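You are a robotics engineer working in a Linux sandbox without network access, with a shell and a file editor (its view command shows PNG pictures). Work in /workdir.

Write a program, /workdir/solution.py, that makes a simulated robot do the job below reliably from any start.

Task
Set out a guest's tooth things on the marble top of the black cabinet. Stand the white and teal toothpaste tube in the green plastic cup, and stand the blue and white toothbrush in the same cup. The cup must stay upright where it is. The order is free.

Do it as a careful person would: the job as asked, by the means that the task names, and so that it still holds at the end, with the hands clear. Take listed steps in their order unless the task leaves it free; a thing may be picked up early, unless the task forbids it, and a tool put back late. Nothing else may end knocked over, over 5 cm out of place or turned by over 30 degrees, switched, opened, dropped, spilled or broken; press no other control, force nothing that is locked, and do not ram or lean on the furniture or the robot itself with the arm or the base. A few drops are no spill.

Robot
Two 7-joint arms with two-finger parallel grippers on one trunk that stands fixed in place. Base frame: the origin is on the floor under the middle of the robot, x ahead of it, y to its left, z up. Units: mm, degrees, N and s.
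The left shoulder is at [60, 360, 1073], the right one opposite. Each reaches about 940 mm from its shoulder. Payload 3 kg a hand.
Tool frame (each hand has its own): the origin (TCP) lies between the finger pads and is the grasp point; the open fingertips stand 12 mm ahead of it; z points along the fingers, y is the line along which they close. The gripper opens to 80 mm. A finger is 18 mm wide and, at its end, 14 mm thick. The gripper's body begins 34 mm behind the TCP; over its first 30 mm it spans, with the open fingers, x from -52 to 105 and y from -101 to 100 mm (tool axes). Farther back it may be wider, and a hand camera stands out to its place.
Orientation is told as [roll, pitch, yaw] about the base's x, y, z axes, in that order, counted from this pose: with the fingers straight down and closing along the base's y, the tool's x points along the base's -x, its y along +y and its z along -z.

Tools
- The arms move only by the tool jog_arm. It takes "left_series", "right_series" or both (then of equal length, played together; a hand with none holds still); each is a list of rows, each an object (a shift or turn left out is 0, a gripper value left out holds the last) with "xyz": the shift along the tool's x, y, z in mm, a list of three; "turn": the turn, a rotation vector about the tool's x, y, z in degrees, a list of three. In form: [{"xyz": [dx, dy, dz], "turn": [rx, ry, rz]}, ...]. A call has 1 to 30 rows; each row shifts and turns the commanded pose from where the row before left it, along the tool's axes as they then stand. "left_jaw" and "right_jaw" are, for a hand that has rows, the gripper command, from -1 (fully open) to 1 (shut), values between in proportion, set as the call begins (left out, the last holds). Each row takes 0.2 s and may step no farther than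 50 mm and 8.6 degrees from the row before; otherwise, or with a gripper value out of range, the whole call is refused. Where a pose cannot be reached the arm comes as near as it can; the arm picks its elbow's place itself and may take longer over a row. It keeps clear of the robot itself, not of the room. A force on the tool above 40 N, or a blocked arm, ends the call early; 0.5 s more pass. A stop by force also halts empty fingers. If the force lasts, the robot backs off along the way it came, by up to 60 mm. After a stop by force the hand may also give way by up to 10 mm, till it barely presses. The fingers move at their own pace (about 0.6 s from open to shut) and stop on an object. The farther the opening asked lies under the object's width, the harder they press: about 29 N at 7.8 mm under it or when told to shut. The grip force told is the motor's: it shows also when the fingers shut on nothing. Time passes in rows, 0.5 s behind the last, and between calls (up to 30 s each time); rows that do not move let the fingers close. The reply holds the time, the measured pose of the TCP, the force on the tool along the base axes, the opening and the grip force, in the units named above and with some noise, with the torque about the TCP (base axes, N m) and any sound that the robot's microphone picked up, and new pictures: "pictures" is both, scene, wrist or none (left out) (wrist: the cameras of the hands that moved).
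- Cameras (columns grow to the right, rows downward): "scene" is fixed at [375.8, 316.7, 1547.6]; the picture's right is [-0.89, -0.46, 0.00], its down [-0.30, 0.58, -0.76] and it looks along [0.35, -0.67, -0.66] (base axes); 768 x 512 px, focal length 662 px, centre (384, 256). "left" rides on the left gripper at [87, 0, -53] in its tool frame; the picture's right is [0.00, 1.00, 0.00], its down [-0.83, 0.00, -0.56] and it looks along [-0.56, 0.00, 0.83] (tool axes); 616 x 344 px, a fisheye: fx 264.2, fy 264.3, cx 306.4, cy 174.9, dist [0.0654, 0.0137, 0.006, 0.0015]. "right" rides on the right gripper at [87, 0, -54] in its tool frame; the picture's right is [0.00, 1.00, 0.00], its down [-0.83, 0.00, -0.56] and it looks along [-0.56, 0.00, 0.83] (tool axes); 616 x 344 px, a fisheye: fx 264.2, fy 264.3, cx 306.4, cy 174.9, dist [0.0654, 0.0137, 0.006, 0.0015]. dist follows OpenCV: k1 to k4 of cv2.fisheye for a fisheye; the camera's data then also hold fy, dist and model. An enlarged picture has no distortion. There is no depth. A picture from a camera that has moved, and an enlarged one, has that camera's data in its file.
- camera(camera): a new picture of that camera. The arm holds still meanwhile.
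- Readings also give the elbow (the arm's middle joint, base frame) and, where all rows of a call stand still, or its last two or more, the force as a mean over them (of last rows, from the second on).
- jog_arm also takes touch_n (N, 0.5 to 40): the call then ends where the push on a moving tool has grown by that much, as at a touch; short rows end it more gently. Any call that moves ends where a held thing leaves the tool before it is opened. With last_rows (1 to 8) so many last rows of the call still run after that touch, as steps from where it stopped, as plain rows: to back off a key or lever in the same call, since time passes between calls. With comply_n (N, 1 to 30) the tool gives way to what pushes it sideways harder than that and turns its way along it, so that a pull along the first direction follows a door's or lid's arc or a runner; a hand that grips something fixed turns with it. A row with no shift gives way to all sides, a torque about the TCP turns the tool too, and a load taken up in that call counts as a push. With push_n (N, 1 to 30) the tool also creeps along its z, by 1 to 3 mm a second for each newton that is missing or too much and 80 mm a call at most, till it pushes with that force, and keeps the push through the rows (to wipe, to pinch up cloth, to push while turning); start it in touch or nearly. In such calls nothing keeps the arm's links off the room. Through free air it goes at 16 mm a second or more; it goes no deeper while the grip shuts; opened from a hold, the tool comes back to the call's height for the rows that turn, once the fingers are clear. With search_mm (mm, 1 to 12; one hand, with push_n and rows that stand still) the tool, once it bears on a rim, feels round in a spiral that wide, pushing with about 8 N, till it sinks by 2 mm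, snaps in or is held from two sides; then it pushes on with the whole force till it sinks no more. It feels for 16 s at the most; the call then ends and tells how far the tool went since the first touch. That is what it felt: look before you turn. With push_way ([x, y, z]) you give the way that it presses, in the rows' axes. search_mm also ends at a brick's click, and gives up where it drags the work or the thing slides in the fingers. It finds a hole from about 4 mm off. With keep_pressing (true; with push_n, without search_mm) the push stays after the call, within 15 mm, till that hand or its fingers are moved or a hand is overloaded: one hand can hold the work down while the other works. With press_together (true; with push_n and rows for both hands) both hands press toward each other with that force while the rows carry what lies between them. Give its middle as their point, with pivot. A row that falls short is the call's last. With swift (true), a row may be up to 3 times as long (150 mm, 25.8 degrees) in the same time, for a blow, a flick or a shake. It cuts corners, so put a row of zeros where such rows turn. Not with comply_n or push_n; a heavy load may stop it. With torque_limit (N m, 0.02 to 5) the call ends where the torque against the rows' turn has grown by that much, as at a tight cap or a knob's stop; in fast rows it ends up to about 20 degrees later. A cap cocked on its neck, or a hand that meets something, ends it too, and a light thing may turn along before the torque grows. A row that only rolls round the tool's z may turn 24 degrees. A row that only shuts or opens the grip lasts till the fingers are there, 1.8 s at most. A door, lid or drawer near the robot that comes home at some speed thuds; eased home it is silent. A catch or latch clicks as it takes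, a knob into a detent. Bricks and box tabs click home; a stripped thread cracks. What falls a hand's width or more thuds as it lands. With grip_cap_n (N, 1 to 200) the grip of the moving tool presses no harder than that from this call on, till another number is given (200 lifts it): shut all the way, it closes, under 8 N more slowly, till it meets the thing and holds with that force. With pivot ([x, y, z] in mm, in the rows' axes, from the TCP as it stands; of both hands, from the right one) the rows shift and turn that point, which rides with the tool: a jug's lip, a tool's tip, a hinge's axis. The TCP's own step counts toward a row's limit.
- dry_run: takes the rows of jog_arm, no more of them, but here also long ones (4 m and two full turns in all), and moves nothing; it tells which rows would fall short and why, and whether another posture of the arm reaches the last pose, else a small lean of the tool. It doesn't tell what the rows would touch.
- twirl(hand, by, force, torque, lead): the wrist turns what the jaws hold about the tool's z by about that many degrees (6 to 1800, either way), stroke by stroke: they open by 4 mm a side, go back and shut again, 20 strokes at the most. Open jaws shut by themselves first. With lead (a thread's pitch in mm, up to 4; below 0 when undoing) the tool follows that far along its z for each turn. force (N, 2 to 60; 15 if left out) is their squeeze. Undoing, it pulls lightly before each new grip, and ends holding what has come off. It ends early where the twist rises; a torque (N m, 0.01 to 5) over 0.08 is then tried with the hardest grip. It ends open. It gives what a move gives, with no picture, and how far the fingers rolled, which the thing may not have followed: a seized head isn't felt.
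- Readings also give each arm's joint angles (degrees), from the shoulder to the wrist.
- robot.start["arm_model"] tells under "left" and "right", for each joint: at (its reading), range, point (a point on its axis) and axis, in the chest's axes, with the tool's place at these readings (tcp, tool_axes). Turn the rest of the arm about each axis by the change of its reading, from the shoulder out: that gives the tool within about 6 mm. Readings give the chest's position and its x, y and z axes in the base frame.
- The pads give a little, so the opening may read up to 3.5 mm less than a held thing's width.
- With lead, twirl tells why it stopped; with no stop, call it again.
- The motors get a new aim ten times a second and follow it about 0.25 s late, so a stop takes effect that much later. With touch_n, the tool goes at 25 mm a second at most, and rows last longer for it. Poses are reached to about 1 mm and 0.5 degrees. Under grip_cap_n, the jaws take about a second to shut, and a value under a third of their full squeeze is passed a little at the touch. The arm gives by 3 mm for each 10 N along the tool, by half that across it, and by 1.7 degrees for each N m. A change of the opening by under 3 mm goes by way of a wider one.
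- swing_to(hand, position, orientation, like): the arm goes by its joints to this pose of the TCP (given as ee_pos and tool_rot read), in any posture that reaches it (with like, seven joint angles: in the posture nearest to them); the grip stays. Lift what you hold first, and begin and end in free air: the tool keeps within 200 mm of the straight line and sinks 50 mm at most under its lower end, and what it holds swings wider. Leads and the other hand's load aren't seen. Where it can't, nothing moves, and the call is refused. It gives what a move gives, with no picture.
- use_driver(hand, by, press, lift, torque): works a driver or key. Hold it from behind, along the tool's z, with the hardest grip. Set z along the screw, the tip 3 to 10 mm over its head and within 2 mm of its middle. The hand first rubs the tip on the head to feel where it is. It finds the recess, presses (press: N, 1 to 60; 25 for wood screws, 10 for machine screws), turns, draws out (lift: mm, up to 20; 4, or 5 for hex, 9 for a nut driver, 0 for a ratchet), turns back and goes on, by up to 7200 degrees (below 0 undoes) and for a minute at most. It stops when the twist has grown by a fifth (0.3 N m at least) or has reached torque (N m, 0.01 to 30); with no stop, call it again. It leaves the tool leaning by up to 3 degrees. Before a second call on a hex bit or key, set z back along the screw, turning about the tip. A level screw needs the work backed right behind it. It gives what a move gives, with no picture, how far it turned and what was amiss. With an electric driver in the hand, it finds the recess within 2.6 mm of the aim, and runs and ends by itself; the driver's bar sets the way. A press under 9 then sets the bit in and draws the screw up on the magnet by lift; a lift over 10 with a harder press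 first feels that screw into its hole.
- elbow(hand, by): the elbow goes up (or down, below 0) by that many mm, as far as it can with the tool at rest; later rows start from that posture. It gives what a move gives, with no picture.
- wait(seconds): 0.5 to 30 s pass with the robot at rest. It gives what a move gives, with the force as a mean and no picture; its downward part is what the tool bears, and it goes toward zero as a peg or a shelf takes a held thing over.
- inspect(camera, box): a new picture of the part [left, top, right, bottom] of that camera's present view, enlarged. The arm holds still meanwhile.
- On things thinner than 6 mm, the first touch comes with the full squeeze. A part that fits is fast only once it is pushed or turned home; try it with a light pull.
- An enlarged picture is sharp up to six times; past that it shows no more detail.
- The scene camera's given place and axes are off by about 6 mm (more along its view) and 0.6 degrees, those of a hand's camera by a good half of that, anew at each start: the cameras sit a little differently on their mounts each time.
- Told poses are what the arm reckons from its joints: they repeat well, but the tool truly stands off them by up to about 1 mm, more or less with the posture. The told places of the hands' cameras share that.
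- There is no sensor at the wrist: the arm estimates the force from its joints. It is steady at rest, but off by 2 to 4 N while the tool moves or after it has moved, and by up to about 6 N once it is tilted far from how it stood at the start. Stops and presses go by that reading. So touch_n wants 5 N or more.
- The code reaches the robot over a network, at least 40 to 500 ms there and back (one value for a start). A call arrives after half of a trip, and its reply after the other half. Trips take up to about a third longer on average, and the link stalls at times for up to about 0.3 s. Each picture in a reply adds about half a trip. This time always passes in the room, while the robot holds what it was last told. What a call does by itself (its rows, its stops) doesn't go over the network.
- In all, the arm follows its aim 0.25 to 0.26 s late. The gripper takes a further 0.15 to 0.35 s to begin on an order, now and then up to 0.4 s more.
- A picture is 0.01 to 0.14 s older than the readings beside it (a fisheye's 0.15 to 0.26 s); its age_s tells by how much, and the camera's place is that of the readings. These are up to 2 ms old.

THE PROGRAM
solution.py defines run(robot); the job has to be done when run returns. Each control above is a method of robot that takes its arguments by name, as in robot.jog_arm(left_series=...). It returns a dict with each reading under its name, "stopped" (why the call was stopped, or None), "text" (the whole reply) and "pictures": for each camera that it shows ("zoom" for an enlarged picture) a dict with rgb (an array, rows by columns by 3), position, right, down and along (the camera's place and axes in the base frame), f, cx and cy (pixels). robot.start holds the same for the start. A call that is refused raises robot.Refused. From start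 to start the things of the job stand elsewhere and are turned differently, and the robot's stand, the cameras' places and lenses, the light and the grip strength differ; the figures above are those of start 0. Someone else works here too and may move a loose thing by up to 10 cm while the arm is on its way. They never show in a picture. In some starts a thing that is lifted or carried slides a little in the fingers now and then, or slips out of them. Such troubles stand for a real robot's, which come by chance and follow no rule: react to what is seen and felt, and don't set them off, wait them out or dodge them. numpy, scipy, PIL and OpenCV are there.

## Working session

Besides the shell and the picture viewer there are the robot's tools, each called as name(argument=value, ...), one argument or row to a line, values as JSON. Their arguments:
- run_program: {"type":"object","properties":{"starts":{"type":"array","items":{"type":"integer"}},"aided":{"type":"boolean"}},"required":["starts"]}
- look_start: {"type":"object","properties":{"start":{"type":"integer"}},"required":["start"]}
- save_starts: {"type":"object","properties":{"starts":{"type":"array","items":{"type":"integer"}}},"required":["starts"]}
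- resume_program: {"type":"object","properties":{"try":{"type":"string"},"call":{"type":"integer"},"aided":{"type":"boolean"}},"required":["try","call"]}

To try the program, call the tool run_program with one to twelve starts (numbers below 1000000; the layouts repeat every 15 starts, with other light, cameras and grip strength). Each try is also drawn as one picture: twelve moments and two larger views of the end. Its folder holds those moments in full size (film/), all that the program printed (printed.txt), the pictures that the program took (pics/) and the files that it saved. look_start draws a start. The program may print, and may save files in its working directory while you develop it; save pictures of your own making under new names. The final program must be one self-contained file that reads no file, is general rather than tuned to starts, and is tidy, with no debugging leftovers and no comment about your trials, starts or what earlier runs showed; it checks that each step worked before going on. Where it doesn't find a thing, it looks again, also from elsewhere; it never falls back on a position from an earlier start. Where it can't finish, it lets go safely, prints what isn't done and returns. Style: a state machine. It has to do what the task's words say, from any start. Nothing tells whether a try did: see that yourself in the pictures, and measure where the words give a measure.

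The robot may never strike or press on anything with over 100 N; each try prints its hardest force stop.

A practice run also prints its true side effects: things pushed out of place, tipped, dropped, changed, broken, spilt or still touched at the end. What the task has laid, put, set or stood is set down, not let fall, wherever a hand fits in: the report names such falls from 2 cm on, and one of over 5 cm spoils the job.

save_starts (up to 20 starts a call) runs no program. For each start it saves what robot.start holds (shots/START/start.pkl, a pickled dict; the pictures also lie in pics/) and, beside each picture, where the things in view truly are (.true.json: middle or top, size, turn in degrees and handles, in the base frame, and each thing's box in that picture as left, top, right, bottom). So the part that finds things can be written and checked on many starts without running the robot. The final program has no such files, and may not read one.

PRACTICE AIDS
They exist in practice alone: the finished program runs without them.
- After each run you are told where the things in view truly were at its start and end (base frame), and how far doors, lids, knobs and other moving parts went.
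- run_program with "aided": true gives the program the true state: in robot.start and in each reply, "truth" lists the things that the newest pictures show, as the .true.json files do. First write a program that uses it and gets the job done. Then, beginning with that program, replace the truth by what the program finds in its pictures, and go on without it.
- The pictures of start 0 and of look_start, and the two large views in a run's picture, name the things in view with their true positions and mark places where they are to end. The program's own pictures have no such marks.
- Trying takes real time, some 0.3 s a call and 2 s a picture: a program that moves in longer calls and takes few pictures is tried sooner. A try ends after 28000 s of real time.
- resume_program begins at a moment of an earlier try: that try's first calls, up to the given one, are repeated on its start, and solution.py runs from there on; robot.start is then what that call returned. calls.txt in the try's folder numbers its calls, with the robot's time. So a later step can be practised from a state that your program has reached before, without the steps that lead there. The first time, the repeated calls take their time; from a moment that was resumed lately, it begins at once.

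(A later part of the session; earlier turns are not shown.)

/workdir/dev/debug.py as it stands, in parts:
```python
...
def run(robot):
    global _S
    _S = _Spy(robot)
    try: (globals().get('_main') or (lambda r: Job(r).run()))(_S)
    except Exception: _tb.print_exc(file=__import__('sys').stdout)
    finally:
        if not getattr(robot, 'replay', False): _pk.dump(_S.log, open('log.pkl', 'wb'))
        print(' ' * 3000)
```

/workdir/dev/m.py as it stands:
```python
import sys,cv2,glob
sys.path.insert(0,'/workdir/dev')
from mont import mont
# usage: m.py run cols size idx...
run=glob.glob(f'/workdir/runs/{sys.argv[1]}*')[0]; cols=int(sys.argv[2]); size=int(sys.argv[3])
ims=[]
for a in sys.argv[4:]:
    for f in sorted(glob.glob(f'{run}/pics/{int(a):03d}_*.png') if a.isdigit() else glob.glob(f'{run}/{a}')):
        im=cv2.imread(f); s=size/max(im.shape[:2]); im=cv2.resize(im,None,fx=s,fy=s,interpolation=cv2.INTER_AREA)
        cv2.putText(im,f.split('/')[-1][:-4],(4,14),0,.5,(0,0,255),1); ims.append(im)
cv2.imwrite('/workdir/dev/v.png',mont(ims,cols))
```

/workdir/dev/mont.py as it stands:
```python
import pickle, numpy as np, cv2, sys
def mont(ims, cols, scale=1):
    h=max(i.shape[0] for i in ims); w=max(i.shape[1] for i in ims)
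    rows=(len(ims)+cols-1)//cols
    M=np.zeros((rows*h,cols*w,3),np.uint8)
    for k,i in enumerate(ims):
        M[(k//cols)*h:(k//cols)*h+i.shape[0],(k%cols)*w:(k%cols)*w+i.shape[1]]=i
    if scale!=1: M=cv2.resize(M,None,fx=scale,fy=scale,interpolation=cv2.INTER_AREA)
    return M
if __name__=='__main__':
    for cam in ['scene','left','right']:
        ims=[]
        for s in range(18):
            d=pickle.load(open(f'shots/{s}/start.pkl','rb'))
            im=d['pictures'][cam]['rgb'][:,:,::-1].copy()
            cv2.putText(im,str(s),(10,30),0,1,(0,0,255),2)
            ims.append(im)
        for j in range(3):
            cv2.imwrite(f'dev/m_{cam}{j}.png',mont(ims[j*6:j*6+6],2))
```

View /workdir/dev/v.png

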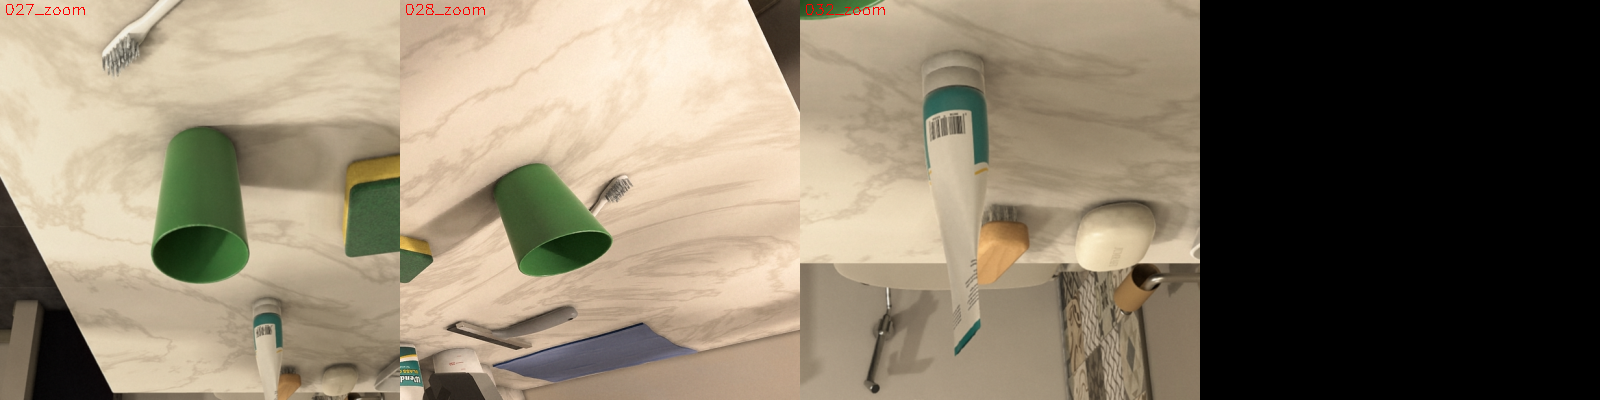

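```bash
cd /workdir && sed -i "s/if not getattr(robot, 'replay', False):/if type(robot).__name__ != 'Fake':/" dev/debug.py; for s in 2 4 5 6; do echo == $s; grep -E "^[A-Z_]+:|places_|^    #[0-9]+ (left|right)|true \(|^CARRY|^RECOVER|fit q" runs/009_start$s/printed.txt | grep -v "fit q.*n \[24, 24\]" | cut -c1-190; done
```

```text
== 2
    right places_in_cup cost 3.2 width 8.4 level 147 grip [ 24.  18. 127.] place [  0. -30.   0.] watch [-89. 321. 265.]
    #26 right [600.8, -190.2, 1124.0] o 38.5 F [-0.2, 0.1, 0.8]  
    #29 fit q 0.81 [0.84, 0.16] n [48, 3] moved 2.8 toothpaste tube [ 654.4 -102.   942.5] yaw 127 slope 90.0 | err [2.4 2.  0.5] tyaw -56.0 ttilt 0
    #33 fit q 0.55 [0.85, 0.25] n [48, 48] moved 0.2 toothpaste tube [ 654.2 -102.   942.5] yaw 126 slope 90.0 | err [2.2 2.  0.5] tyaw -56.0 ttilt 0
    #34 right [654.2, -101.8, 1007.2] o 10.3 F [0.1, -0.4, 1.2]  
CARRY  #34 t=36.3 cpu=6
    #35 right [654.9, -102.9, 1128.0] o 0.0 F [-0.4, 0.4, 0.9] stopped in row 8 (right hand): the held thing left the tool; the commanded pose is now the 
CARRY: the fingers are empty
RECOVER  #35 t=38.3 cpu=6
    #36 right [655.0, -103.3, 1128.0] o 16.1 F [-0.5, 0.1, 1.0]  
    true ([833.0, -47.0, 910.0], 18.0, 0) ([652.0, -105.0, 942.0], -53.0, 0) ([656.0, 461.0, 868.0], 78.0, 0)
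    right places_in_cup cost 3.2 width 8.4 level 147 grip [ 24.  19. 128.] place [  0. -30.   0.] watch [-86. 321. 264.]
    #57 right [602.4, -194.0, 1125.2] o 38.1 F [0.2, 0.5, 0.1]  
    #60 fit q 0.52 [0.79, 0.05] n [48, 28] moved 1.0 toothpaste tube [ 653.8 -103.4  942.5] yaw 128 slope 90.0 | err [1.8 1.6 0.5] tyaw -53.0 ttilt 0
    #64 fit q 0.55 [0.84, 0.26] n [48, 48] moved 0.4 toothpaste tube [ 654.2 -103.2  942.5] yaw 129 slope 90.0 | err [2.2 1.8 0.5] tyaw -53.0 ttilt 0
    #65 right [653.9, -103.5, 1007.0] o 10.3 F [-0.4, 1.0, 0.4]  
CARRY  #65 t=74.6 cpu=12
    true ([833.0, -47.0, 910.0], 18.0, 0) ([764.0, -72.0, 1054.0], -180.0, 2) ([656.0, 461.0, 868.0], 78.0, 0)
    #69 fit q 0.61 [0.8, 0.45] n [39, 48] moved 9.9 toothpaste tube [ 765.4  -72.4 1053.7] yaw 0 slope 89.1 | err [ 1.4 -0.4 -0.3] tyaw -180.0 ttilt 2
    #73 fit q 0.59 [0.85, 0.38] n [37, 48] moved 3.7 toothpaste tube [ 834.8  -51.9 1059.7] yaw 0 slope 89.8 | err [ 1.8  1.1 -0.3] tyaw 180.0 ttilt 1
    #76 right [833.3, -52.7, 1023.5] o 7.3 F [0.0, 1.6, 1.0] stopped in row 11 (right hand): the force on the tool changed by as much as was asked; the 
    true ([833.0, -47.0, 910.0], 18.0, 0) ([833.0, -53.0, 947.0], 180.0, 1) ([656.0, 461.0, 868.0], 78.0, 0)
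    #77 right [833.3, -52.7, 1023.4] o 23.3 F [-0.1, 1.5, 0.6]  
    true ([833.0, -47.0, 910.0], 18.0, 0) ([835.0, -53.0, 946.0], 180.0, 0) ([656.0, 461.0, 868.0], 78.0, 0)
    left places_in_cup cost 4.3 width 8.0 level 129 grip [-10.   2.  78.] place [-77. -21. -75.] watch [-292.  -78.  321.]
    #94 left [534.8, 496.6, 1109.4] o 38.5 F [0.8, 0.8, 0.9]  
    #97 fit q 0.83 [0.89, 0.76] n [80, 80] moved 2.4 toothbrush [656.4 463.1 865. ] yaw 78 slope 0.0 | err [ 0.4  2.1 -3. ] tyaw 78.0 ttilt 0
    #100 left [663.3, 495.6, 873.8] o 38.5 F [0.3, 2.1, 1.0] stopped in row 10 (left hand): the force on the tool changed by as much as was asked; the  
    #103 fit q 0.85 [0.9, 0.8] n [72, 80] moved 0.9 toothbrush [656.1 462.2 865. ] yaw 78 slope 0.0 | err [ 0.1  1.2 -3. ] tyaw 78.0 ttilt 0
    #104 left [663.2, 495.4, 874.6] o 7.7 F [0.3, 1.8, 0.5]  
CARRY  #104 t=133.7 cpu=17
    #105 left [672.2, 478.1, 998.4] o 0.0 F [0.2, -0.5, 1.3] stopped in row 8 (left hand): the held thing left the tool; the commanded pose is now the  
CARRY: the fingers are empty
RECOVER  #105 t=135.8 cpu=17
    #106 left [672.0, 478.6, 998.3] o 16.1 F [-0.5, 0.4, 1.2]  
    true ([833.0, -47.0, 910.0], 18.0, 0) ([835.0, -53.0, 946.0], 180.0, 0) ([659.0, 481.0, 868.0], 79.0, 0)
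    left places_in_cup cost 4.2 width 8.0 level 129 grip [-10.   2.  79.] place [-77. -21. -75.] watch [-295.  -78.  319.]
    #133 left [545.9, 523.5, 1107.4] o 38.5 F [-0.4, 1.3, 1.6]  
    #136 fit q 0.00 [0.0, 0.0] n [80, 80] moved 0.0 toothbrush [660.1 484.  865. ] yaw 79 slope 0.0 | err [ 15.1 -87.   -3. ] tyaw 78.0 ttilt 0
APPROACH: the toothbrush is no longer where it was
RECOVER  #136 t=176.5 cpu=22
    true ([833.0, -47.0, 910.0], 18.0, 0) ([835.0, -53.0, 946.0], 180.0, 0) ([645.0, 571.0, 868.0], 78.0, 0)
    left places_in_cup cost 4.0 width 8.0 level 140 grip [-0.  0. 78.] place [-87. -23. -75.] watch [-295.  -79.  319.]
    #147 left [560.1, 486.2, 1119.9] o 37.6 F [0.1, -0.3, 0.0]  
    #150 fit q 0.79 [0.88, 0.72] n [56, 80] moved 3.0 toothbrush [644.6 570.6 865. ] yaw 77 slope 0.0 | err [-0.4 -0.4 -3. ] tyaw 78.0 ttilt 0
    #153 left [655.2, 614.8, 872.4] o 37.6 F [0.4, 0.8, 0.9] stopped in row 11 (left hand): the force on the tool changed by as much as was asked; the  
    #156 fit q 0.66 [0.66, 0.66] n [56, 80] moved 1.7 toothbrush [644.7 572.3 865. ] yaw 76 slope 0.0 | err [-0.3  1.3 -3. ] tyaw 78.0 ttilt 0
    #157 left [655.2, 614.7, 872.7] o 7.7 F [0.3, 0.3, 0.6]  
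CARRY  #157 t=210.7 cpu=25
    #158 left [666.4, 581.1, 1000.9] o 0.0 F [-0.4, -0.5, 1.3] stopped in row 9 (left hand): the held thing left the tool; the commanded pose is now the  
CARRY: the fingers are empty
RECOVER  #158 t=213.0 cpu=25
    #159 left [666.5, 581.6, 1001.0] o 16.1 F [-0.1, 0.3, 1.4]  
    true ([833.0, -47.0, 910.0], 18.0, 0) ([835.0, -53.0, 946.0], 180.0, 0) ([653.0, 616.0, 868.0], 75.0, 0)
    left places_in_cup cost 15.6 width 8.0 level 139 grip [10. -3. 75.] place [-97. -26. -75.] watch [-296.  -78.  319.]
    #184 left [552.9, 587.7, 1121.4] o 37.8 F [-0.7, 1.3, 1.0]  
    #187 fit q 0.74 [0.87, 0.67] n [48, 80] moved 1.6 toothbrush [653.8 615.7 865. ] yaw 74 slope 0.0 | err [ 0.8 -0.3 -3. ] tyaw 75.0 ttilt 0
    #190 left [665.6, 658.8, 873.8] o 37.8 F [-0.8, 1.7, 2.3] stopped in row 10 (left hand): the force on the tool changed by as much as was asked; the  
    #193 fit q 0.70 [0.79, 0.63] n [56, 80] moved 0.9 toothbrush [653.5 616.5 865. ] yaw 73 slope 0.0 | err [ 0.5  0.5 -3. ] tyaw 75.0 ttilt 0
    #194 left [665.7, 658.6, 875.5] o 6.8 F [-0.9, 1.3, 3.7]  
CARRY  #194 t=259.8 cpu=31
    #195 left [678.8, 609.5, 1002.8] o 0.0 F [0.0, 0.3, 0.9] stopped in row 10 (left hand): the held thing left the tool; the commanded pose is now the 
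CARRY: the fingers are empty
RECOVER  #195 t=262.3 cpu=31
    #196 left [678.8, 609.8, 1002.6] o 16.1 F [-0.3, 0.7, 0.9]  
    true ([833.0, -47.0, 910.0], 18.0, 0) ([835.0, -53.0, 946.0], 180.0, 0) ([653.0, 613.0, 868.0], 76.0, 0)
    left places_in_cup cost 16.8 width 8.0 level 139 grip [10. -2. 76.] place [-97. -26. -75.] watch [-296.  -79.  322.]
    #221 left [552.9, 585.2, 1118.4] o 37.8 F [-0.1, 1.1, 1.6]  
    #224 fit q 0.68 [0.76, 0.64] n [48, 80] moved 1.3 toothbrush [654.  613.8 865. ] yaw 73 slope 0.0 | err [ 1.   0.8 -3. ] tyaw 76.0 ttilt 0
    #227 left [666.5, 655.8, 873.5] o 37.8 F [-0.3, -0.6, 1.3] stopped in row 9 (left hand): the force on the tool changed by as much as was asked; the c 
    #230 fit q 0.70 [0.82, 0.62] n [56, 80] moved 0.3 toothbrush [654.  613.5 865. ] yaw 74 slope 0.0 | err [ 1.   0.5 -3. ] tyaw 76.0 ttilt 0
    #231 left [666.7, 655.9, 875.5] o 6.8 F [-1.1, -0.3, 2.2]  
CARRY  #231 t=309.3 cpu=37
    #232 left [763.5, 260.4, 1074.0] o 0.0 F [-0.2, 0.2, 0.0] stopped in row 30 (left hand): the held thing left the tool; the commanded pose is now the 
CARRY: the fingers are empty
RECOVER  #232 t=316.4 cpu=37
    #233 left [763.4, 260.6, 1074.1] o 16.1 F [-0.3, 0.2, 0.0]  
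    true ([833.0, -47.0, 910.0], 18.0, 0) ([835.0, -53.0, 946.0], 180.0, 0) ([721.0, 276.0, 868.0], -32.0, 11)
    left places_in_cup cost 7.3 width 8.0 level 129 grip [  5.   9. -32.] place [-77. -21. -75.] watch [-294.  -79.  321.]
    #259 left [622.5, 306.0, 1118.3] o 37.8 F [-0.4, -0.4, 1.0]  
    #262 fit q 0.85 [0.88, 0.83] n [80, 80] moved 1.1 toothbrush [722.3 275.6 865. ] yaw -32 slope 0.0 | err [ 1.3 -0.4 -3. ] tyaw -32.0 ttilt 11
    #265 left [751.3, 257.9, 873.7] o 37.8 F [-0.7, 2.3, 1.6] stopped in row 10 (left hand): the force on the tool changed by as much as was asked; the  
    #268 fit q 0.87 [0.9, 0.85] n [72, 80] moved 0.2 toothbrush [722.2 275.8 865. ] yaw -31 slope 0.0 | err [ 1.2 -0.2 -3. ] tyaw -32.0 ttilt 11
    #269 left [751.3, 257.9, 874.6] o 7.7 F [-1.0, 1.7, 0.1]  
CARRY  #269 t=358.7 cpu=42
    true ([833.0, -47.0, 910.0], 18.0, 0) ([835.0, -53.0, 946.0], 180.0, 0) ([815.0, 48.0, 1071.0], 143.0, 91)
    #272 fit q 0.88 [0.91, 0.86] n [72, 80] moved 3.1 toothbrush [ 816.2   45.1 1071.3] yaw 15 slope 89.6 | err [ 1.2 -2.9  0.3] tyaw 146.0 ttilt 91
    #276 fit q 0.87 [0.91, 0.84] n [72, 80] moved 0.3 toothbrush [ 830.4  -27.3 1074.1] yaw 15 slope 89.7 | err [ 1.4 -3.3  1.1] tyaw -179.0 ttilt 90
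    #279 left [827.5, -19.5, 997.2] o 7.5 F [-1.8, 1.1, 1.8] stopped in row 12 (left hand): the force on the tool changed by as much as was asked; the  
    true ([833.0, -47.0, 910.0], 18.0, 0) ([835.0, -53.0, 946.0], 180.0, 0) ([829.0, -25.0, 959.0], -164.0, 90)
    #280 left [827.5, -19.5, 997.1] o 23.5 F [-1.3, 1.1, 1.2]  
    true ([833.0, -47.0, 910.0], 18.0, 0) ([835.0, -53.0, 946.0], 180.0, 0) ([832.0, -35.0, 959.0], -74.0, 84)
    #289 fit q 0.38 [-0.1, 0.75] n [18, 24] moved 0.3 toothpaste tube [835.5 -51.7 945.7] yaw 1 slope 89.2 | err [ 0.5  1.3 -0.3] tyaw 180.0 ttilt 0
    #289 fit q 0.38 [-0.1, 0.75] n [18, 24] moved 0.3 toothpaste tube [835.5 -51.7 945.7] yaw 1 slope 89.2 | err [ 0.5  1.3 -0.3] tyaw 180.0 ttilt 0
== 4
    right places_in_cup cost 3.4 width 8.4 level 147 grip [  7. -29.  13.] place [  8. -29.  15.] watch [-76. 295. 321.]
    #21 right [664.7, -205.5, 1109.1] o 38.1 F [1.9, 0.1, 0.8]  
    #24 fit q 0.55 [0.87, -0.07] n [48, 25] moved 3.7 toothpaste tube [ 759.4 -287.9  942.5] yaw -167 slope 90.0 | err [3.4 3.1 0.5] tyaw 14.0 ttilt 0
    #28 fit q 0.44 [0.64, 0.29] n [36, 48] moved 3.3 toothpaste tube [ 758.6 -291.1  942.5] yaw -167 slope 90.0 | err [ 2.6 -0.1  0.5] tyaw 14.0 ttilt 0
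    #29 right [759.6, -287.8, 1007.0] o 10.3 F [0.9, -1.8, -0.4]  
CARRY  #29 t=40.4 cpu=5
    true ([698.0, 183.0, 910.0], -153.0, 0) ([707.0, 99.0, 1061.0], 16.0, 1) ([756.0, 504.0, 868.0], -101.0, 0)
    #32 fit q 0.55 [0.78, 0.36] n [39, 48] moved 3.3 toothpaste tube [ 707.7   99.5 1061. ] yaw -165 slope 88.9 | err [ 1.7 -0.5 -0. ] tyaw 16.0 ttilt 1
    #36 fit q 0.55 [0.77, 0.37] n [39, 48] moved 0.5 toothpaste tube [ 700.8  176.7 1062.8] yaw -165 slope 89.9 | err [ 0.8 -0.3 -0.2] tyaw 16.0 ttilt 0
    #39 right [704.8, 177.7, 1010.7] o 10.3 F [-0.8, -1.7, 1.7] stopped in row 11 (right hand): the force on the tool changed by as much as was asked; the 
    true ([698.0, 183.0, 910.0], -153.0, 0) ([701.0, 177.0, 946.0], 16.0, 0) ([756.0, 504.0, 868.0], -101.0, 0)
    #40 right [704.7, 177.7, 1010.7] o 26.2 F [-0.9, -1.8, 1.2]  
    true ([698.0, 183.0, 910.0], -153.0, 0) ([701.0, 176.0, 946.0], 16.0, 0) ([756.0, 504.0, 868.0], -101.0, 0)
    left places_in_cup cost 4.7 width 8.0 level 140 grip [   0.   -0. -101.] place [-87. -23. -75.] watch [-322.  -86.  264.]
    #57 left [624.6, 544.0, 1119.6] o 38.3 F [-2.7, 0.8, 0.8]  
    #60 fit q 0.00 [0.0, 0.0] n [48, 80] moved 0.0 toothbrush [758.  502.8 865. ] yaw -101 slope 0.0 | err [51.  32.8 -3. ] tyaw -101.0 ttilt 11
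APPROACH: the toothbrush is no longer where it was
RECOVER  #60 t=88.3 cpu=10
    true ([698.0, 183.0, 910.0], -153.0, 0) ([701.0, 176.0, 946.0], 16.0, 0) ([707.0, 470.0, 868.0], -101.0, 11)
    left places_in_cup cost 4.7 width 8.0 level 140 grip [   0.   -0. -101.] place [-87. -23. -75.] watch [-296.  -78.  320.]
    #71 left [649.9, 532.4, 1132.6] o 38.6 F [-1.4, 1.3, 1.4]  
    #74 fit q 0.86 [0.82, 0.89] n [48, 80] moved 1.7 toothbrush [707.  469.3 865. ] yaw -102 slope 0.0 | err [-0.  -0.7 -3. ] tyaw -101.0 ttilt 11
    #77 left [697.2, 424.6, 872.7] o 38.3 F [0.5, -0.3, 1.6] stopped in row 9 (left hand): the force on the tool changed by as much as was asked; the c 
    #79 fit q 0.89 [0.89] n [48] moved 0.6 toothbrush [706.5 469.1 865. ] yaw -101 slope 0.0 | err [-0.5 -0.9 -3. ] tyaw -101.0 ttilt 11
    #80 left [697.3, 424.6, 873.7] o 8.1 F [0.4, -0.6, 0.8]  
CARRY  #80 t=125.7 cpu=13
    #81 left [696.0, 413.4, 1004.0] o 0.0 F [-1.4, 2.3, -0.4] stopped in row 8 (left hand): the held thing left the tool; the commanded pose is now the  
CARRY: the fingers are empty
RECOVER  #81 t=128.0 cpu=13
    #82 left [696.2, 413.0, 1003.5] o 15.9 F [-1.8, 2.3, -0.3]  
    true ([698.0, 183.0, 910.0], -153.0, 0) ([701.0, 176.0, 946.0], 16.0, 0) ([709.0, 457.0, 868.0], -98.0, 0)
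    left places_in_cup cost 4.8 width 8.0 level 140 grip [  0.  -0. -98.] place [-87. -23. -75.] watch [-250.  -68.  380.]
    #108 left [600.6, 485.2, 1132.3] o 37.5 F [-0.6, -0.3, 0.0]  
    #111 fit q 0.81 [0.85, 0.79] n [48, 80] moved 1.0 toothbrush [708.8 456.5 865. ] yaw -99 slope 0.0 | err [-0.2 -0.5 -3. ] tyaw -98.0 ttilt 0
    #114 left [701.3, 411.4, 872.4] o 37.8 F [-1.7, 0.9, 4.8] stopped in row 11 (left hand): the force on the tool changed by as much as was asked; the  
    #116 fit q 0.89 [0.89] n [48] moved 0.8 toothbrush [708.1 456.4 865. ] yaw -98 slope 0.0 | err [-0.9 -0.6 -3. ] tyaw -98.0 ttilt 0
    #117 left [701.3, 411.4, 872.7] o 7.8 F [-2.6, 0.6, 3.5]  
CARRY  #117 t=175.1 cpu=18
    true ([698.0, 183.0, 910.0], -153.0, 0) ([701.0, 176.0, 946.0], 16.0, 0) ([668.0, 274.0, 1080.0], 91.0, 92)
    #120 fit q 0.71 [0.91, 0.56] n [64, 80] moved 4.7 toothbrush [ 668.6  270.6 1080.9] yaw 15 slope 87.9 | err [ 0.6 -3.4  1.9] tyaw 91.0 ttilt 92
    #124 fit q 0.86 [0.9, 0.83] n [64, 80] moved 3.1 toothbrush [ 692.5  197.9 1077.4] yaw 15 slope 87.9 | err [ 0.5 -4.1  1.4] tyaw 106.0 ttilt 92
    #128 fit q 0.86 [0.9, 0.83] n [56, 80] moved 0.4 toothbrush [ 692.6  201.8 1074.8] yaw 15 slope 89.7 | err [ 0.6 -3.2  1.8] tyaw 108.0 ttilt 91
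    #131 left [691.1, 211.0, 999.7] o 7.3 F [-4.1, -0.6, 2.1] stopped in row 9 (left hand): the force on the tool changed by as much as was asked; the c 
    true ([698.0, 183.0, 910.0], -153.0, 0) ([701.0, 176.0, 946.0], 16.0, 0) ([692.0, 206.0, 959.0], 106.0, 91)
    #132 left [691.0, 211.0, 999.6] o 23.2 F [-4.2, -0.6, 1.4]  
    true ([698.0, 183.0, 910.0], -153.0, 0) ([701.0, 176.0, 946.0], 16.0, 0) ([695.0, 194.0, 959.0], -75.0, 83)
    #141 fit q 0.57 [0.38, 0.72] n [18, 24] moved 0.1 toothpaste tube [701.  177.3 946.5] yaw -163 slope 89.3 | err [-0.   1.3  0.5] tyaw 16.0 ttilt 0
    #141 fit q 0.57 [0.38, 0.72] n [18, 24] moved 0.1 toothpaste tube [701.  177.3 946.5] yaw -163 slope 89.3 | err [-0.   1.3  0.5] tyaw 16.0 ttilt 0
== 5
    right places_in_cup cost 2.3 width 10.5 level 140 grip [18. -8. 66.] place [ -0. -20.   0.] watch [ -3. 331. 265.]
    #26 right [556.0, -509.2, 1127.5] o 40.0 F [-0.7, 1.6, -0.1]  
    #29 fit q 0.56 [0.75, 0.19] n [48, 24] moved 3.3 toothpaste tube [ 658.6 -454.6  942.5] yaw 66 slope 90.0 | err [ 4.6 -0.6  0.5] tyaw -114.0 ttilt 0
    #33 fit q 0.61 [0.77, 0.29] n [48, 24] moved 1.9 toothpaste tube [ 659.6 -452.9  942.5] yaw 68 slope 90.0 | err [5.6 1.1 0.5] tyaw -114.0 ttilt 0
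    #34 right [658.5, -454.8, 1000.5] o 11.8 F [-1.2, 0.6, 2.5]  
CARRY  #34 t=32.5 cpu=6
    #35 right [708.1, -318.9, 1119.2] o 0.0 F [-1.0, 1.5, 2.0] stopped in row 13 (right hand): the held thing left the tool; the commanded pose is now th ['heard: thud']
CARRY: the fingers are empty
RECOVER  #35 t=35.5 cpu=6
    #36 right [708.2, -322.5, 1119.3] o 15.9 F [0.0, 1.2, 3.7]  
    true ([807.0, -55.0, 910.0], 14.0, 0) ([559.0, -407.0, 871.0], -85.0, 97) ([684.0, 116.0, 868.0], 135.0, 0)
    right places_in_cup cost 6.8 width 51.7 level 128 grip [ 1. -8.  5.] place [ 90.   0. -90.] watch [-366.  100.  368.]
    #60 fit q 0.73 [0.85, 0.62] n [48, 48] moved 1.3 toothpaste tube [ 561.4 -407.6  873. ] yaw -84 slope -8.0 | err [ 2.4 -0.6  2. ] tyaw -85.0 ttilt 97
    #63 right [515.8, -412.2, 871.5] o 79.9 F [0.5, 1.2, 2.0] stopped in row 11 (right hand): the force on the tool changed by as much as was asked; the 
    #66 fit q 0.80 [0.85, 0.68] n [48, 24] moved 1.3 toothpaste tube [ 561.  -406.3  873. ] yaw -84 slope -8.0 | err [2.  0.7 2. ] tyaw -85.0 ttilt 97
    #67 right [515.8, -412.0, 872.2] o 51.4 F [1.2, 2.0, 0.5]  
CARRY  #67 t=73.4 cpu=12
    true ([807.0, -55.0, 910.0], 14.0, 0) ([766.0, -89.0, 1078.0], -179.0, 42) ([684.0, 116.0, 868.0], 135.0, 0)
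    #71 fit q 0.93 [0.93, 0.0] n [48, 0] moved 17.0 toothpaste tube [ 765.6  -87.2 1080.1] yaw -180 slope 48.0 | err [0.6 1.8 1.1] tyaw -179.0 ttilt 42
    #74 fit q 0.89 [0.89] n [48] moved 2.6 toothpaste tube [ 807.7  -63.6 1065.4] yaw 179 slope 88.6 | err [-1.3  1.4  3.4] tyaw -180.0 ttilt 1
    #77 fit q 0.88 [0.88] n [48] moved 0.9 toothpaste tube [ 809.   -61.3 1062.5] yaw 180 slope 89.9 | err [-2.   1.7  2.5] tyaw -179.0 ttilt 1
    #80 right [809.7, -72.0, 996.4] o 51.4 F [-1.7, 2.5, 6.8] stopped in row 8 (right hand): the force on the tool changed by as much as was asked; the  
    true ([807.0, -55.0, 910.0], 14.0, 0) ([810.0, -62.0, 947.0], -179.0, 1) ([684.0, 116.0, 868.0], 135.0, 0)
    #81 right [809.6, -72.0, 996.3] o 67.3 F [-2.2, 2.9, 6.8]  
    true ([807.0, -55.0, 910.0], 14.0, 0) ([811.0, -62.0, 946.0], -179.0, 0) ([684.0, 116.0, 868.0], 135.0, 0)
    left places_in_cup cost 7.0 width 8.0 level 128 grip [ -0.  -0. -45.] place [-90.   0.  90.] watch [-237.  -64.  285.]
    #98 left [592.6, 211.2, 1111.8] o 37.7 F [0.6, -1.7, 0.4]  
    #101 fit q 0.00 [0.0, 0.0] n [80, 80] moved 0.0 toothbrush [685.4 116.4 865. ] yaw 135 slope 0.0 | err [ 80.4 -43.6  -3. ] tyaw 137.0 ttilt 0
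APPROACH: the toothbrush is no longer where it was
RECOVER  #101 t=123.3 cpu=17
    true ([807.0, -55.0, 910.0], 14.0, 0) ([811.0, -62.0, 946.0], -179.0, 0) ([605.0, 160.0, 868.0], 137.0, 0)
    left places_in_cup cost 7.0 width 8.0 level 128 grip [ -0.  -0. -43.] place [-90.  -0.  90.] watch [-295.  -79.  321.]
    #112 left [594.9, 170.0, 1124.3] o 38.5 F [0.6, -2.1, 0.1]  
    #115 fit q 0.81 [0.76, 0.86] n [80, 80] moved 1.6 toothbrush [606.8 159.6 865. ] yaw 137 slope 0.0 | err [ 1.8 -0.4 -3. ] tyaw 137.0 ttilt 0
    #118 left [582.3, 182.4, 873.2] o 38.5 F [0.8, -2.7, 0.6] stopped in row 9 (left hand): the force on the tool changed by as much as was asked; the c 
    #121 fit q 0.81 [0.71, 0.88] n [54, 80] moved 0.5 toothbrush [606.4 159.9 865. ] yaw 138 slope 0.0 | err [ 1.4 -0.1 -3. ] tyaw 137.0 ttilt 0
    #122 left [582.3, 182.4, 873.5] o 7.8 F [0.5, -1.7, -0.1]  
CARRY  #122 t=150.8 cpu=21
    #123 left [712.4, 102.3, 1058.5] o 0.0 F [1.8, 0.2, 0.2] stopped in row 25 (left hand): the held thing left the tool; the commanded pose is now the 
CARRY: the fingers are empty
RECOVER  #123 t=156.3 cpu=21
    #124 left [712.3, 102.4, 1059.5] o 15.9 F [2.2, 0.3, 1.0]  
    true ([807.0, -55.0, 910.0], 14.0, 0) ([811.0, -62.0, 946.0], -179.0, 0) ([733.0, 61.0, 865.0], -154.0, 174)
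    left places_in_cup cost 5.5 width 8.0 level 141 grip [   4.   -9. -155.] place [-80.  -0. -90.] watch [-369.  -98.  368.]
    #149 left [641.8, 115.4, 1123.7] o 37.7 F [0.4, -1.6, -1.8]  
    #152 fit q 0.83 [0.94, 0.71] n [72, 66] moved 4.7 toothbrush [731.9  60.5 865. ] yaw -155 slope 0.0 | err [-1.1 -0.5  0. ] tyaw -154.0 ttilt 174
    #155 left [690.5, 40.3, 874.6] o 37.7 F [0.9, -3.1, 0.6] stopped in row 10 (left hand): the force on the tool changed by as much as was asked; the  
    #157 fit q 0.89 [0.89] n [56] moved 0.6 toothbrush [731.3  60.7 865. ] yaw -154 slope 0.0 | err [-1.7 -0.3  0. ] tyaw -154.0 ttilt 174
    #158 left [690.4, 40.7, 875.6] o 8.9 F [0.2, -3.1, -0.5]  
CARRY  #158 t=199.5 cpu=27
    true ([807.0, -55.0, 910.0], 14.0, 0) ([811.0, -62.0, 946.0], -179.0, 0) ([808.0, 39.0, 1073.0], 78.0, 87)
    #161 fit q 0.88 [0.91, 0.86] n [56, 80] moved 1.0 toothbrush [ 807.8   40.4 1075.3] yaw 0 slope 87.8 | err [-0.2  1.4  2.3] tyaw 78.0 ttilt 87
    #165 fit q 0.88 [0.91, 0.85] n [56, 80] moved 0.9 toothbrush [ 809.   -35.2 1074.5] yaw 0 slope 89.7 | err [-0.   2.8  1.5] tyaw 75.0 ttilt 89
    #168 left [809.1, -29.3, 1006.8] o 8.5 F [2.8, -1.4, 2.7] stopped in row 10 (left hand): the force on the tool changed by as much as was asked; the  
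    true ([807.0, -55.0, 910.0], 14.0, 0) ([811.0, -62.0, 946.0], -179.0, 0) ([809.0, -37.0, 959.0], 70.0, 89)
    #169 left [809.0, -29.4, 1006.7] o 24.4 F [2.7, -0.2, 1.6]  
    true ([807.0, -55.0, 910.0], 14.0, 0) ([811.0, -62.0, 946.0], -179.0, 0) ([807.0, -30.0, 959.0], 100.0, 85)
    #178 fit q 0.80 [0.84, 0.77] n [15, 24] moved 0.7 toothpaste tube [810.6 -61.  949.3] yaw -178 slope 88.9 | err [-0.4  1.   3.3] tyaw -179.0 ttilt 0
    #178 fit q 0.80 [0.84, 0.77] n [15, 24] moved 0.7 toothpaste tube [810.6 -61.  949.3] yaw -178 slope 88.9 | err [-0.4  1.   3.3] tyaw -179.0 ttilt 0
== 6
    right places_in_cup cost 5.2 width 53.3 level 140 grip [  3.  -8. 199.] place [90. -0. 90.] watch [-269.  271.  364.]
    #24 fit q 0.00 [0.0, 0.0] n [25, 32] moved 0.0 toothpaste tube [768.9  68.6 873. ] yaw -71 slope -8.0 | err [222.9 289.6 -69. ] tyaw -70.0 ttilt 0
APPROACH: the toothpaste tube is no longer where it was
RECOVER  #24 t=41.3 cpu=6
    true ([596.0, -77.0, 910.0], -86.0, 0) ([546.0, -221.0, 942.0], -70.0, 0) ([677.0, 137.0, 868.0], 45.0, 0)
    left places_in_cup cost 1.5 width 10.5 level 140 grip [ -9.  -3. -70.] place [  0. -10.   0.] watch [  -2. -418.  298.]
    #44 left [432.3, -102.2, 1169.4] o 40.1 F [1.0, -0.2, -0.2]  
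    #47 fit q 0.51 [0.43, 0.55] n [24, 48] moved 1.0 toothpaste tube [ 547.2 -220.2  942.5] yaw -70 slope 90.0 | err [1.2 0.8 0.5] tyaw -70.0 ttilt 0
    #51 fit q 0.41 [0.37, 0.46] n [48, 48] moved 0.4 toothpaste tube [ 546.9 -219.9  942.5] yaw -69 slope 90.0 | err [0.9 1.1 0.5] tyaw -70.0 ttilt 0
    #52 left [547.4, -220.0, 1000.5] o 11.4 F [1.0, 0.1, -0.7]  
CARRY  #52 t=91.9 cpu=11
    true ([596.0, -77.0, 910.0], -86.0, 0) ([571.0, -154.0, 1062.0], 0.0, 1) ([677.0, 137.0, 868.0], 45.0, 0)
    #55 fit q 0.61 [0.39, 0.9] n [48, 36] moved 0.5 toothpaste tube [ 570.8 -153.3 1062.3] yaw -0 slope 89.3 | err [0.8 0.7 0.3] tyaw 0.0 ttilt 1
    #60 fit q 0.61 [0.41, 0.86] n [48, 39] moved 1.2 toothpaste tube [ 596.3  -84.  1061.7] yaw 0 slope 89.6 | err [ 0.3 -0.  -0.3] tyaw 1.0 ttilt 0
    #64 left [595.2, -83.3, 1004.2] o 11.4 F [2.9, 1.6, 1.0] stopped in row 12 (left hand): the force on the tool changed by as much as was asked; the  
    true ([596.0, -77.0, 910.0], -86.0, 0) ([596.0, -84.0, 947.0], 1.0, 0) ([677.0, 137.0, 868.0], 45.0, 0)
    #65 left [595.2, -83.3, 1004.2] o 27.4 F [2.9, 2.0, 0.9]  
    true ([596.0, -77.0, 910.0], -86.0, 0) ([596.0, -84.0, 946.0], 1.0, 0) ([677.0, 137.0, 868.0], 45.0, 0)
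    left places_in_cup cost 4.7 width 8.0 level 140 grip [-0.  0. 46.] place [-90.  -0. -90.] watch [-305.    0.  320.]
    #82 left [568.3, 200.5, 1106.5] o 37.4 F [-0.4, 0.1, -1.2]  
    #85 fit q 0.71 [0.72, 0.71] n [56, 80] moved 0.9 toothbrush [678.6 138.  865. ] yaw 47 slope 0.0 | err [ 1.6  1.  -3. ] tyaw 45.0 ttilt 0
    #88 left [709.1, 169.0, 872.3] o 37.4 F [-0.5, 1.6, 1.7] stopped in row 10 (left hand): the force on the tool changed by as much as was asked; the  
    #91 fit q 0.70 [0.58, 0.78] n [56, 80] moved 2.7 toothbrush [680.6 139.7 865. ] yaw 46 slope 0.0 | err [ 3.6  2.7 -3. ] tyaw 45.0 ttilt 0
    #92 left [709.0, 169.0, 873.3] o 7.6 F [-0.6, 1.7, 1.2]  
CARRY  #92 t=161.1 cpu=17
    true ([596.0, -77.0, 910.0], -86.0, 0) ([596.0, -84.0, 946.0], 1.0, 0) ([599.0, 20.0, 1074.0], 87.0, 90)
    #96 fit q 0.87 [0.9, 0.85] n [56, 80] moved 2.4 toothbrush [ 599.3   15.9 1075.9] yaw 0 slope 89.4 | err [ 0.3 -4.1  1.9] tyaw 67.0 ttilt 90
    #100 fit q 0.87 [0.9, 0.84] n [56, 80] moved 0.2 toothbrush [ 596.8  -58.5 1075.6] yaw 0 slope 89.9 | err [ 0.8 -4.5  1.6] tyaw 47.0 ttilt 90
    #103 left [595.9, -50.1, 1004.1] o 7.8 F [-0.7, 0.5, 2.0] stopped in row 8 (left hand): the force on the tool changed by as much as was asked; the c 
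    true ([596.0, -77.0, 910.0], -86.0, 0) ([596.0, -84.0, 946.0], 1.0, 0) ([596.0, -55.0, 959.0], 40.0, 90)
    #104 left [595.9, -50.0, 1004.1] o 23.8 F [-0.4, 0.7, 1.5]  
    true ([596.0, -77.0, 910.0], -86.0, 0) ([596.0, -84.0, 946.0], 1.0, 0) ([621.0, -68.0, 953.0], -30.0, 80)
```

```bash
cd /workdir && head -50 runs/009_start6/printed.txt | cut -c1-220; ls runs/009_start6/pics | grep png | head -24 | tr '\n' ' '; python3 dev/m.py 009_start6 4 400 'pics/00[1-9]*.png' 'pics/01*.png' 'pics/02[0-7]*.png'
```

```text
SURVEY  #0 t=0.0 cpu=0
    edge 473.0 wall 681.0 {'left': array([ 90.5,   0.1, -61.5]), 'right': array([ 86.2,  -3.2, -56.5])}
SEARCH  #5 t=6.1 cpu=1
    #7 identify 1v [0.12] cup None | true [596.0, -77.0, 910.0] yaw -86.0 tilt 0
    #8 identify 1v [0.98 0.16] cup [596.2 -81.5 910. ] yaw -82 slope 90.0 | err [ 0.2 -4.5  0. ] tyaw -86.0 ttilt 0
    #9 identify 1v [0.31@-8 0.19@-8 0.58@7 0.15@-8 0.56@7 0.10@-8] toothpaste tube [ 517.3 -389.5  888.7] yaw 109 slope 7.4 | err [ -28.7 -168.5  -53.3] tyaw -70.0 ttilt 0
    #10 identify 1v [0.85/0.46@0 0.82/0.02@0 0.91/0.44@-12 0.89/0.03@12 0.89/0.46@20 0.85/0.04@-22] toothbrush [678.8 136.7 865. ] yaw 45 slope 0.0 | err [ 1.8 -0.3 -3. ] tyaw 45.0 ttilt 0
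CHECK  #10 t=6.1 cpu=2
    #14 identify 1v [0.94 0.95 0.33] cup [596.1 -78.6 910. ] yaw 120 slope 90.0 | err [ 0.1 -1.6  0. ] tyaw -86.0 ttilt 0
    #14 identify 1v [0.95 0.95] cup [596.  -75.1 910. ] yaw -82 slope 90.0 | err [-0.   1.9  0. ] tyaw -86.0 ttilt 0
    KF cup [595.8 -76.5 910. ] yaw -82 slope 90.0 | err [-0.2  0.5  0. ] tyaw -86.0 ttilt 0 in cup: []
LOCATE  #14 t=17.9 cpu=2
    #18 identify 2v [0.56@-8 0.57@6 0.27@3 0.13@18 0.42@19 0.31@24] toothpaste tube [768.9  68.6 873. ] yaw -71 slope -8.0 | err [222.9 289.6 -69. ] tyaw -70.0 ttilt 0
PLAN  #18 t=25.4 cpu=3
    #21 identify 1v [0.96 0.96 0.24] cup [595.3 -77.6 910. ] yaw 134 slope 90.0 | err [-0.7 -0.6  0. ] tyaw -86.0 ttilt 0
    #21 identify 1v [0.51 0.51] cup None | true [596.0, -77.0, 910.0] yaw -86.0 tilt 0
    right places_in_cup cost 5.2 width 53.3 level 140 grip [  3.  -8. 199.] place [90. -0. 90.] watch [-269.  271.  364.]
APPROACH  #21 t=32.0 cpu=6
    #24 fit q 0.00 [0.0, 0.0] n [25, 32] moved 0.0 toothpaste tube [768.9  68.6 873. ] yaw -71 slope -8.0 | err [222.9 289.6 -69. ] tyaw -70.0 ttilt 0
APPROACH: the toothpaste tube is no longer where it was
RECOVER  #24 t=41.3 cpu=6
    true ([596.0, -77.0, 910.0], -86.0, 0) ([546.0, -221.0, 942.0], -70.0, 0) ([677.0, 137.0, 868.0], 45.0, 0)
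LOCATE  #26 t=46.8 cpu=6
    #30 identify 2v [0.17@90 0.17@26 0.15@38 0.15@68 0.11@59 0.15@73] toothpaste tube None | true [546.0, -221.0, 942.0] yaw -70.0 tilt 0
SEARCH  #30 t=55.6 cpu=7
    #32 identify 1v [0.89@90 0.99@69 0.44@39 0.53@27 0.55@-8 0.49@54] toothpaste tube [ 540.3 -210.4  942.5] yaw 102 slope 90.0 | err [-5.7 10.6  0.5] tyaw -70.0 ttilt 0
CHECK  #32 t=55.6 cpu=7
    #36 identify 1v [0.96 0.96 0.31] cup [596.7 -75.1 910. ] yaw -82 slope 90.0 | err [0.7 1.9 0. ] tyaw -86.0 ttilt 0
    #36 identify 1v [0.91 0.91] cup [595.9 -75.6 910. ] yaw -135 slope 90.0 | err [-0.1  1.4  0. ] tyaw -86.0 ttilt 0
    KF cup [596.3 -75.9 910. ] yaw -82 slope 90.0 | err [0.3 1.1 0. ] tyaw -86.0 ttilt 0 in cup: []
LOCATE  #36 t=64.0 cpu=8
    #40 identify 2v [0.81@90 0.81@90 0.33@-8 0.34@-8 0.25@-8 0.34@-8] toothpaste tube [ 547.2 -219.1  942.5] yaw -70 slope 90.0 | err [1.2 1.9 0.5] tyaw -70.0 ttilt 0
PLAN  #40 t=69.3 cpu=9
    #43 identify 1v [0.97 0.97 0.09] cup [597.9 -75.7 910. ] yaw 169 slope 90.0 | err [1.9 1.3 0. ] tyaw -86.0 ttilt 0
    #43 identify 1v [0.97 0.97] cup [594.1 -78.  910. ] yaw -82 slope 90.0 | err [-1.9 -1.   0. ] tyaw -86.0 ttilt 0
    left places_in_cup cost 1.5 width 10.5 level 140 grip [ -9.  -3. -70.] place [  0. -10.   0.] watch [  -2. -418.  298.]
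APPROACH  #43 t=77.4 cpu=11
    #44 left [432.3, -102.2, 1169.4] o 40.1 F [1.0, -0.2, -0.2]  
    #47 fit q 0.51 [0.43, 0.55] n [24, 48] moved 1.0 toothpaste tube [ 547.2 -220.2  942.5] yaw -70 slope 90.0 | err [1.2 0.8 0.5] tyaw -70.0 ttilt 0
GRIP  #48 t=85.2 cpu=11
    #51 fit q 0.41 [0.37, 0.46] n [48, 48] moved 0.4 toothpaste tube [ 546.9 -219.9  942.5] yaw -69 slope 90.0 | err [0.9 1.1 0.5] tyaw -70.0 ttilt 0
    #52 left [547.4, -220.0, 1000.5] o 11.4 F [1.0, 0.1, -0.7]  
CARRY  #52 t=91.9 cpu=11
    true ([596.0, -77.0, 910.0], -86.0, 0) ([571.0, -154.0, 1062.0], 0.0, 1) ([677.0, 137.0, 868.0], 45.0, 0)
AIM  #53 t=96.3 cpu=11
    #55 fit q 0.61 [0.39, 0.9] n [48, 36] moved 0.5 toothpaste tube [ 570.8 -153.3 1062.3] yaw -0 slope 89.3 | err [0.8 0.7 0.3] tyaw 0.0 ttilt 1
    #57 identify 1v [0.95 0.95] cup [597.3 -76.4 910. ] yaw -82 slope 90.0 | err [1.3 0.6 0. ] tyaw -86.0 ttilt 0
    #57 identify 1v [0.96 0.96] cup [596.2 -75.4 910. ] yaw -95 slope 90.0 | err [0.2 1.6 0. ] tyaw -86.0 ttilt 0
    KF cup [597.  -76.5 910. ] yaw -82 slope 90.0 | err [1.  0.5 0. ] tyaw -86.0 ttilt 0 in cup: []
AIM  #58 t=101.1 cpu=12
000_left.png 000_right.png 000_scene.png 002_left.png 005_right.png 006_left.png 007_left.png 008_zoom.png 009_zoom.png 010_zoom.png 011_zoom.png 015_zoom.png 016_zoom.png 020_zoom.png 021_zoom.png 024_zoom.png 025_zoom.png 028_zoom.png 029_zoom.png 036_zoom.png 037_zoom.png 038_left.png 039_zoom.png 044_zoom.png 
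```

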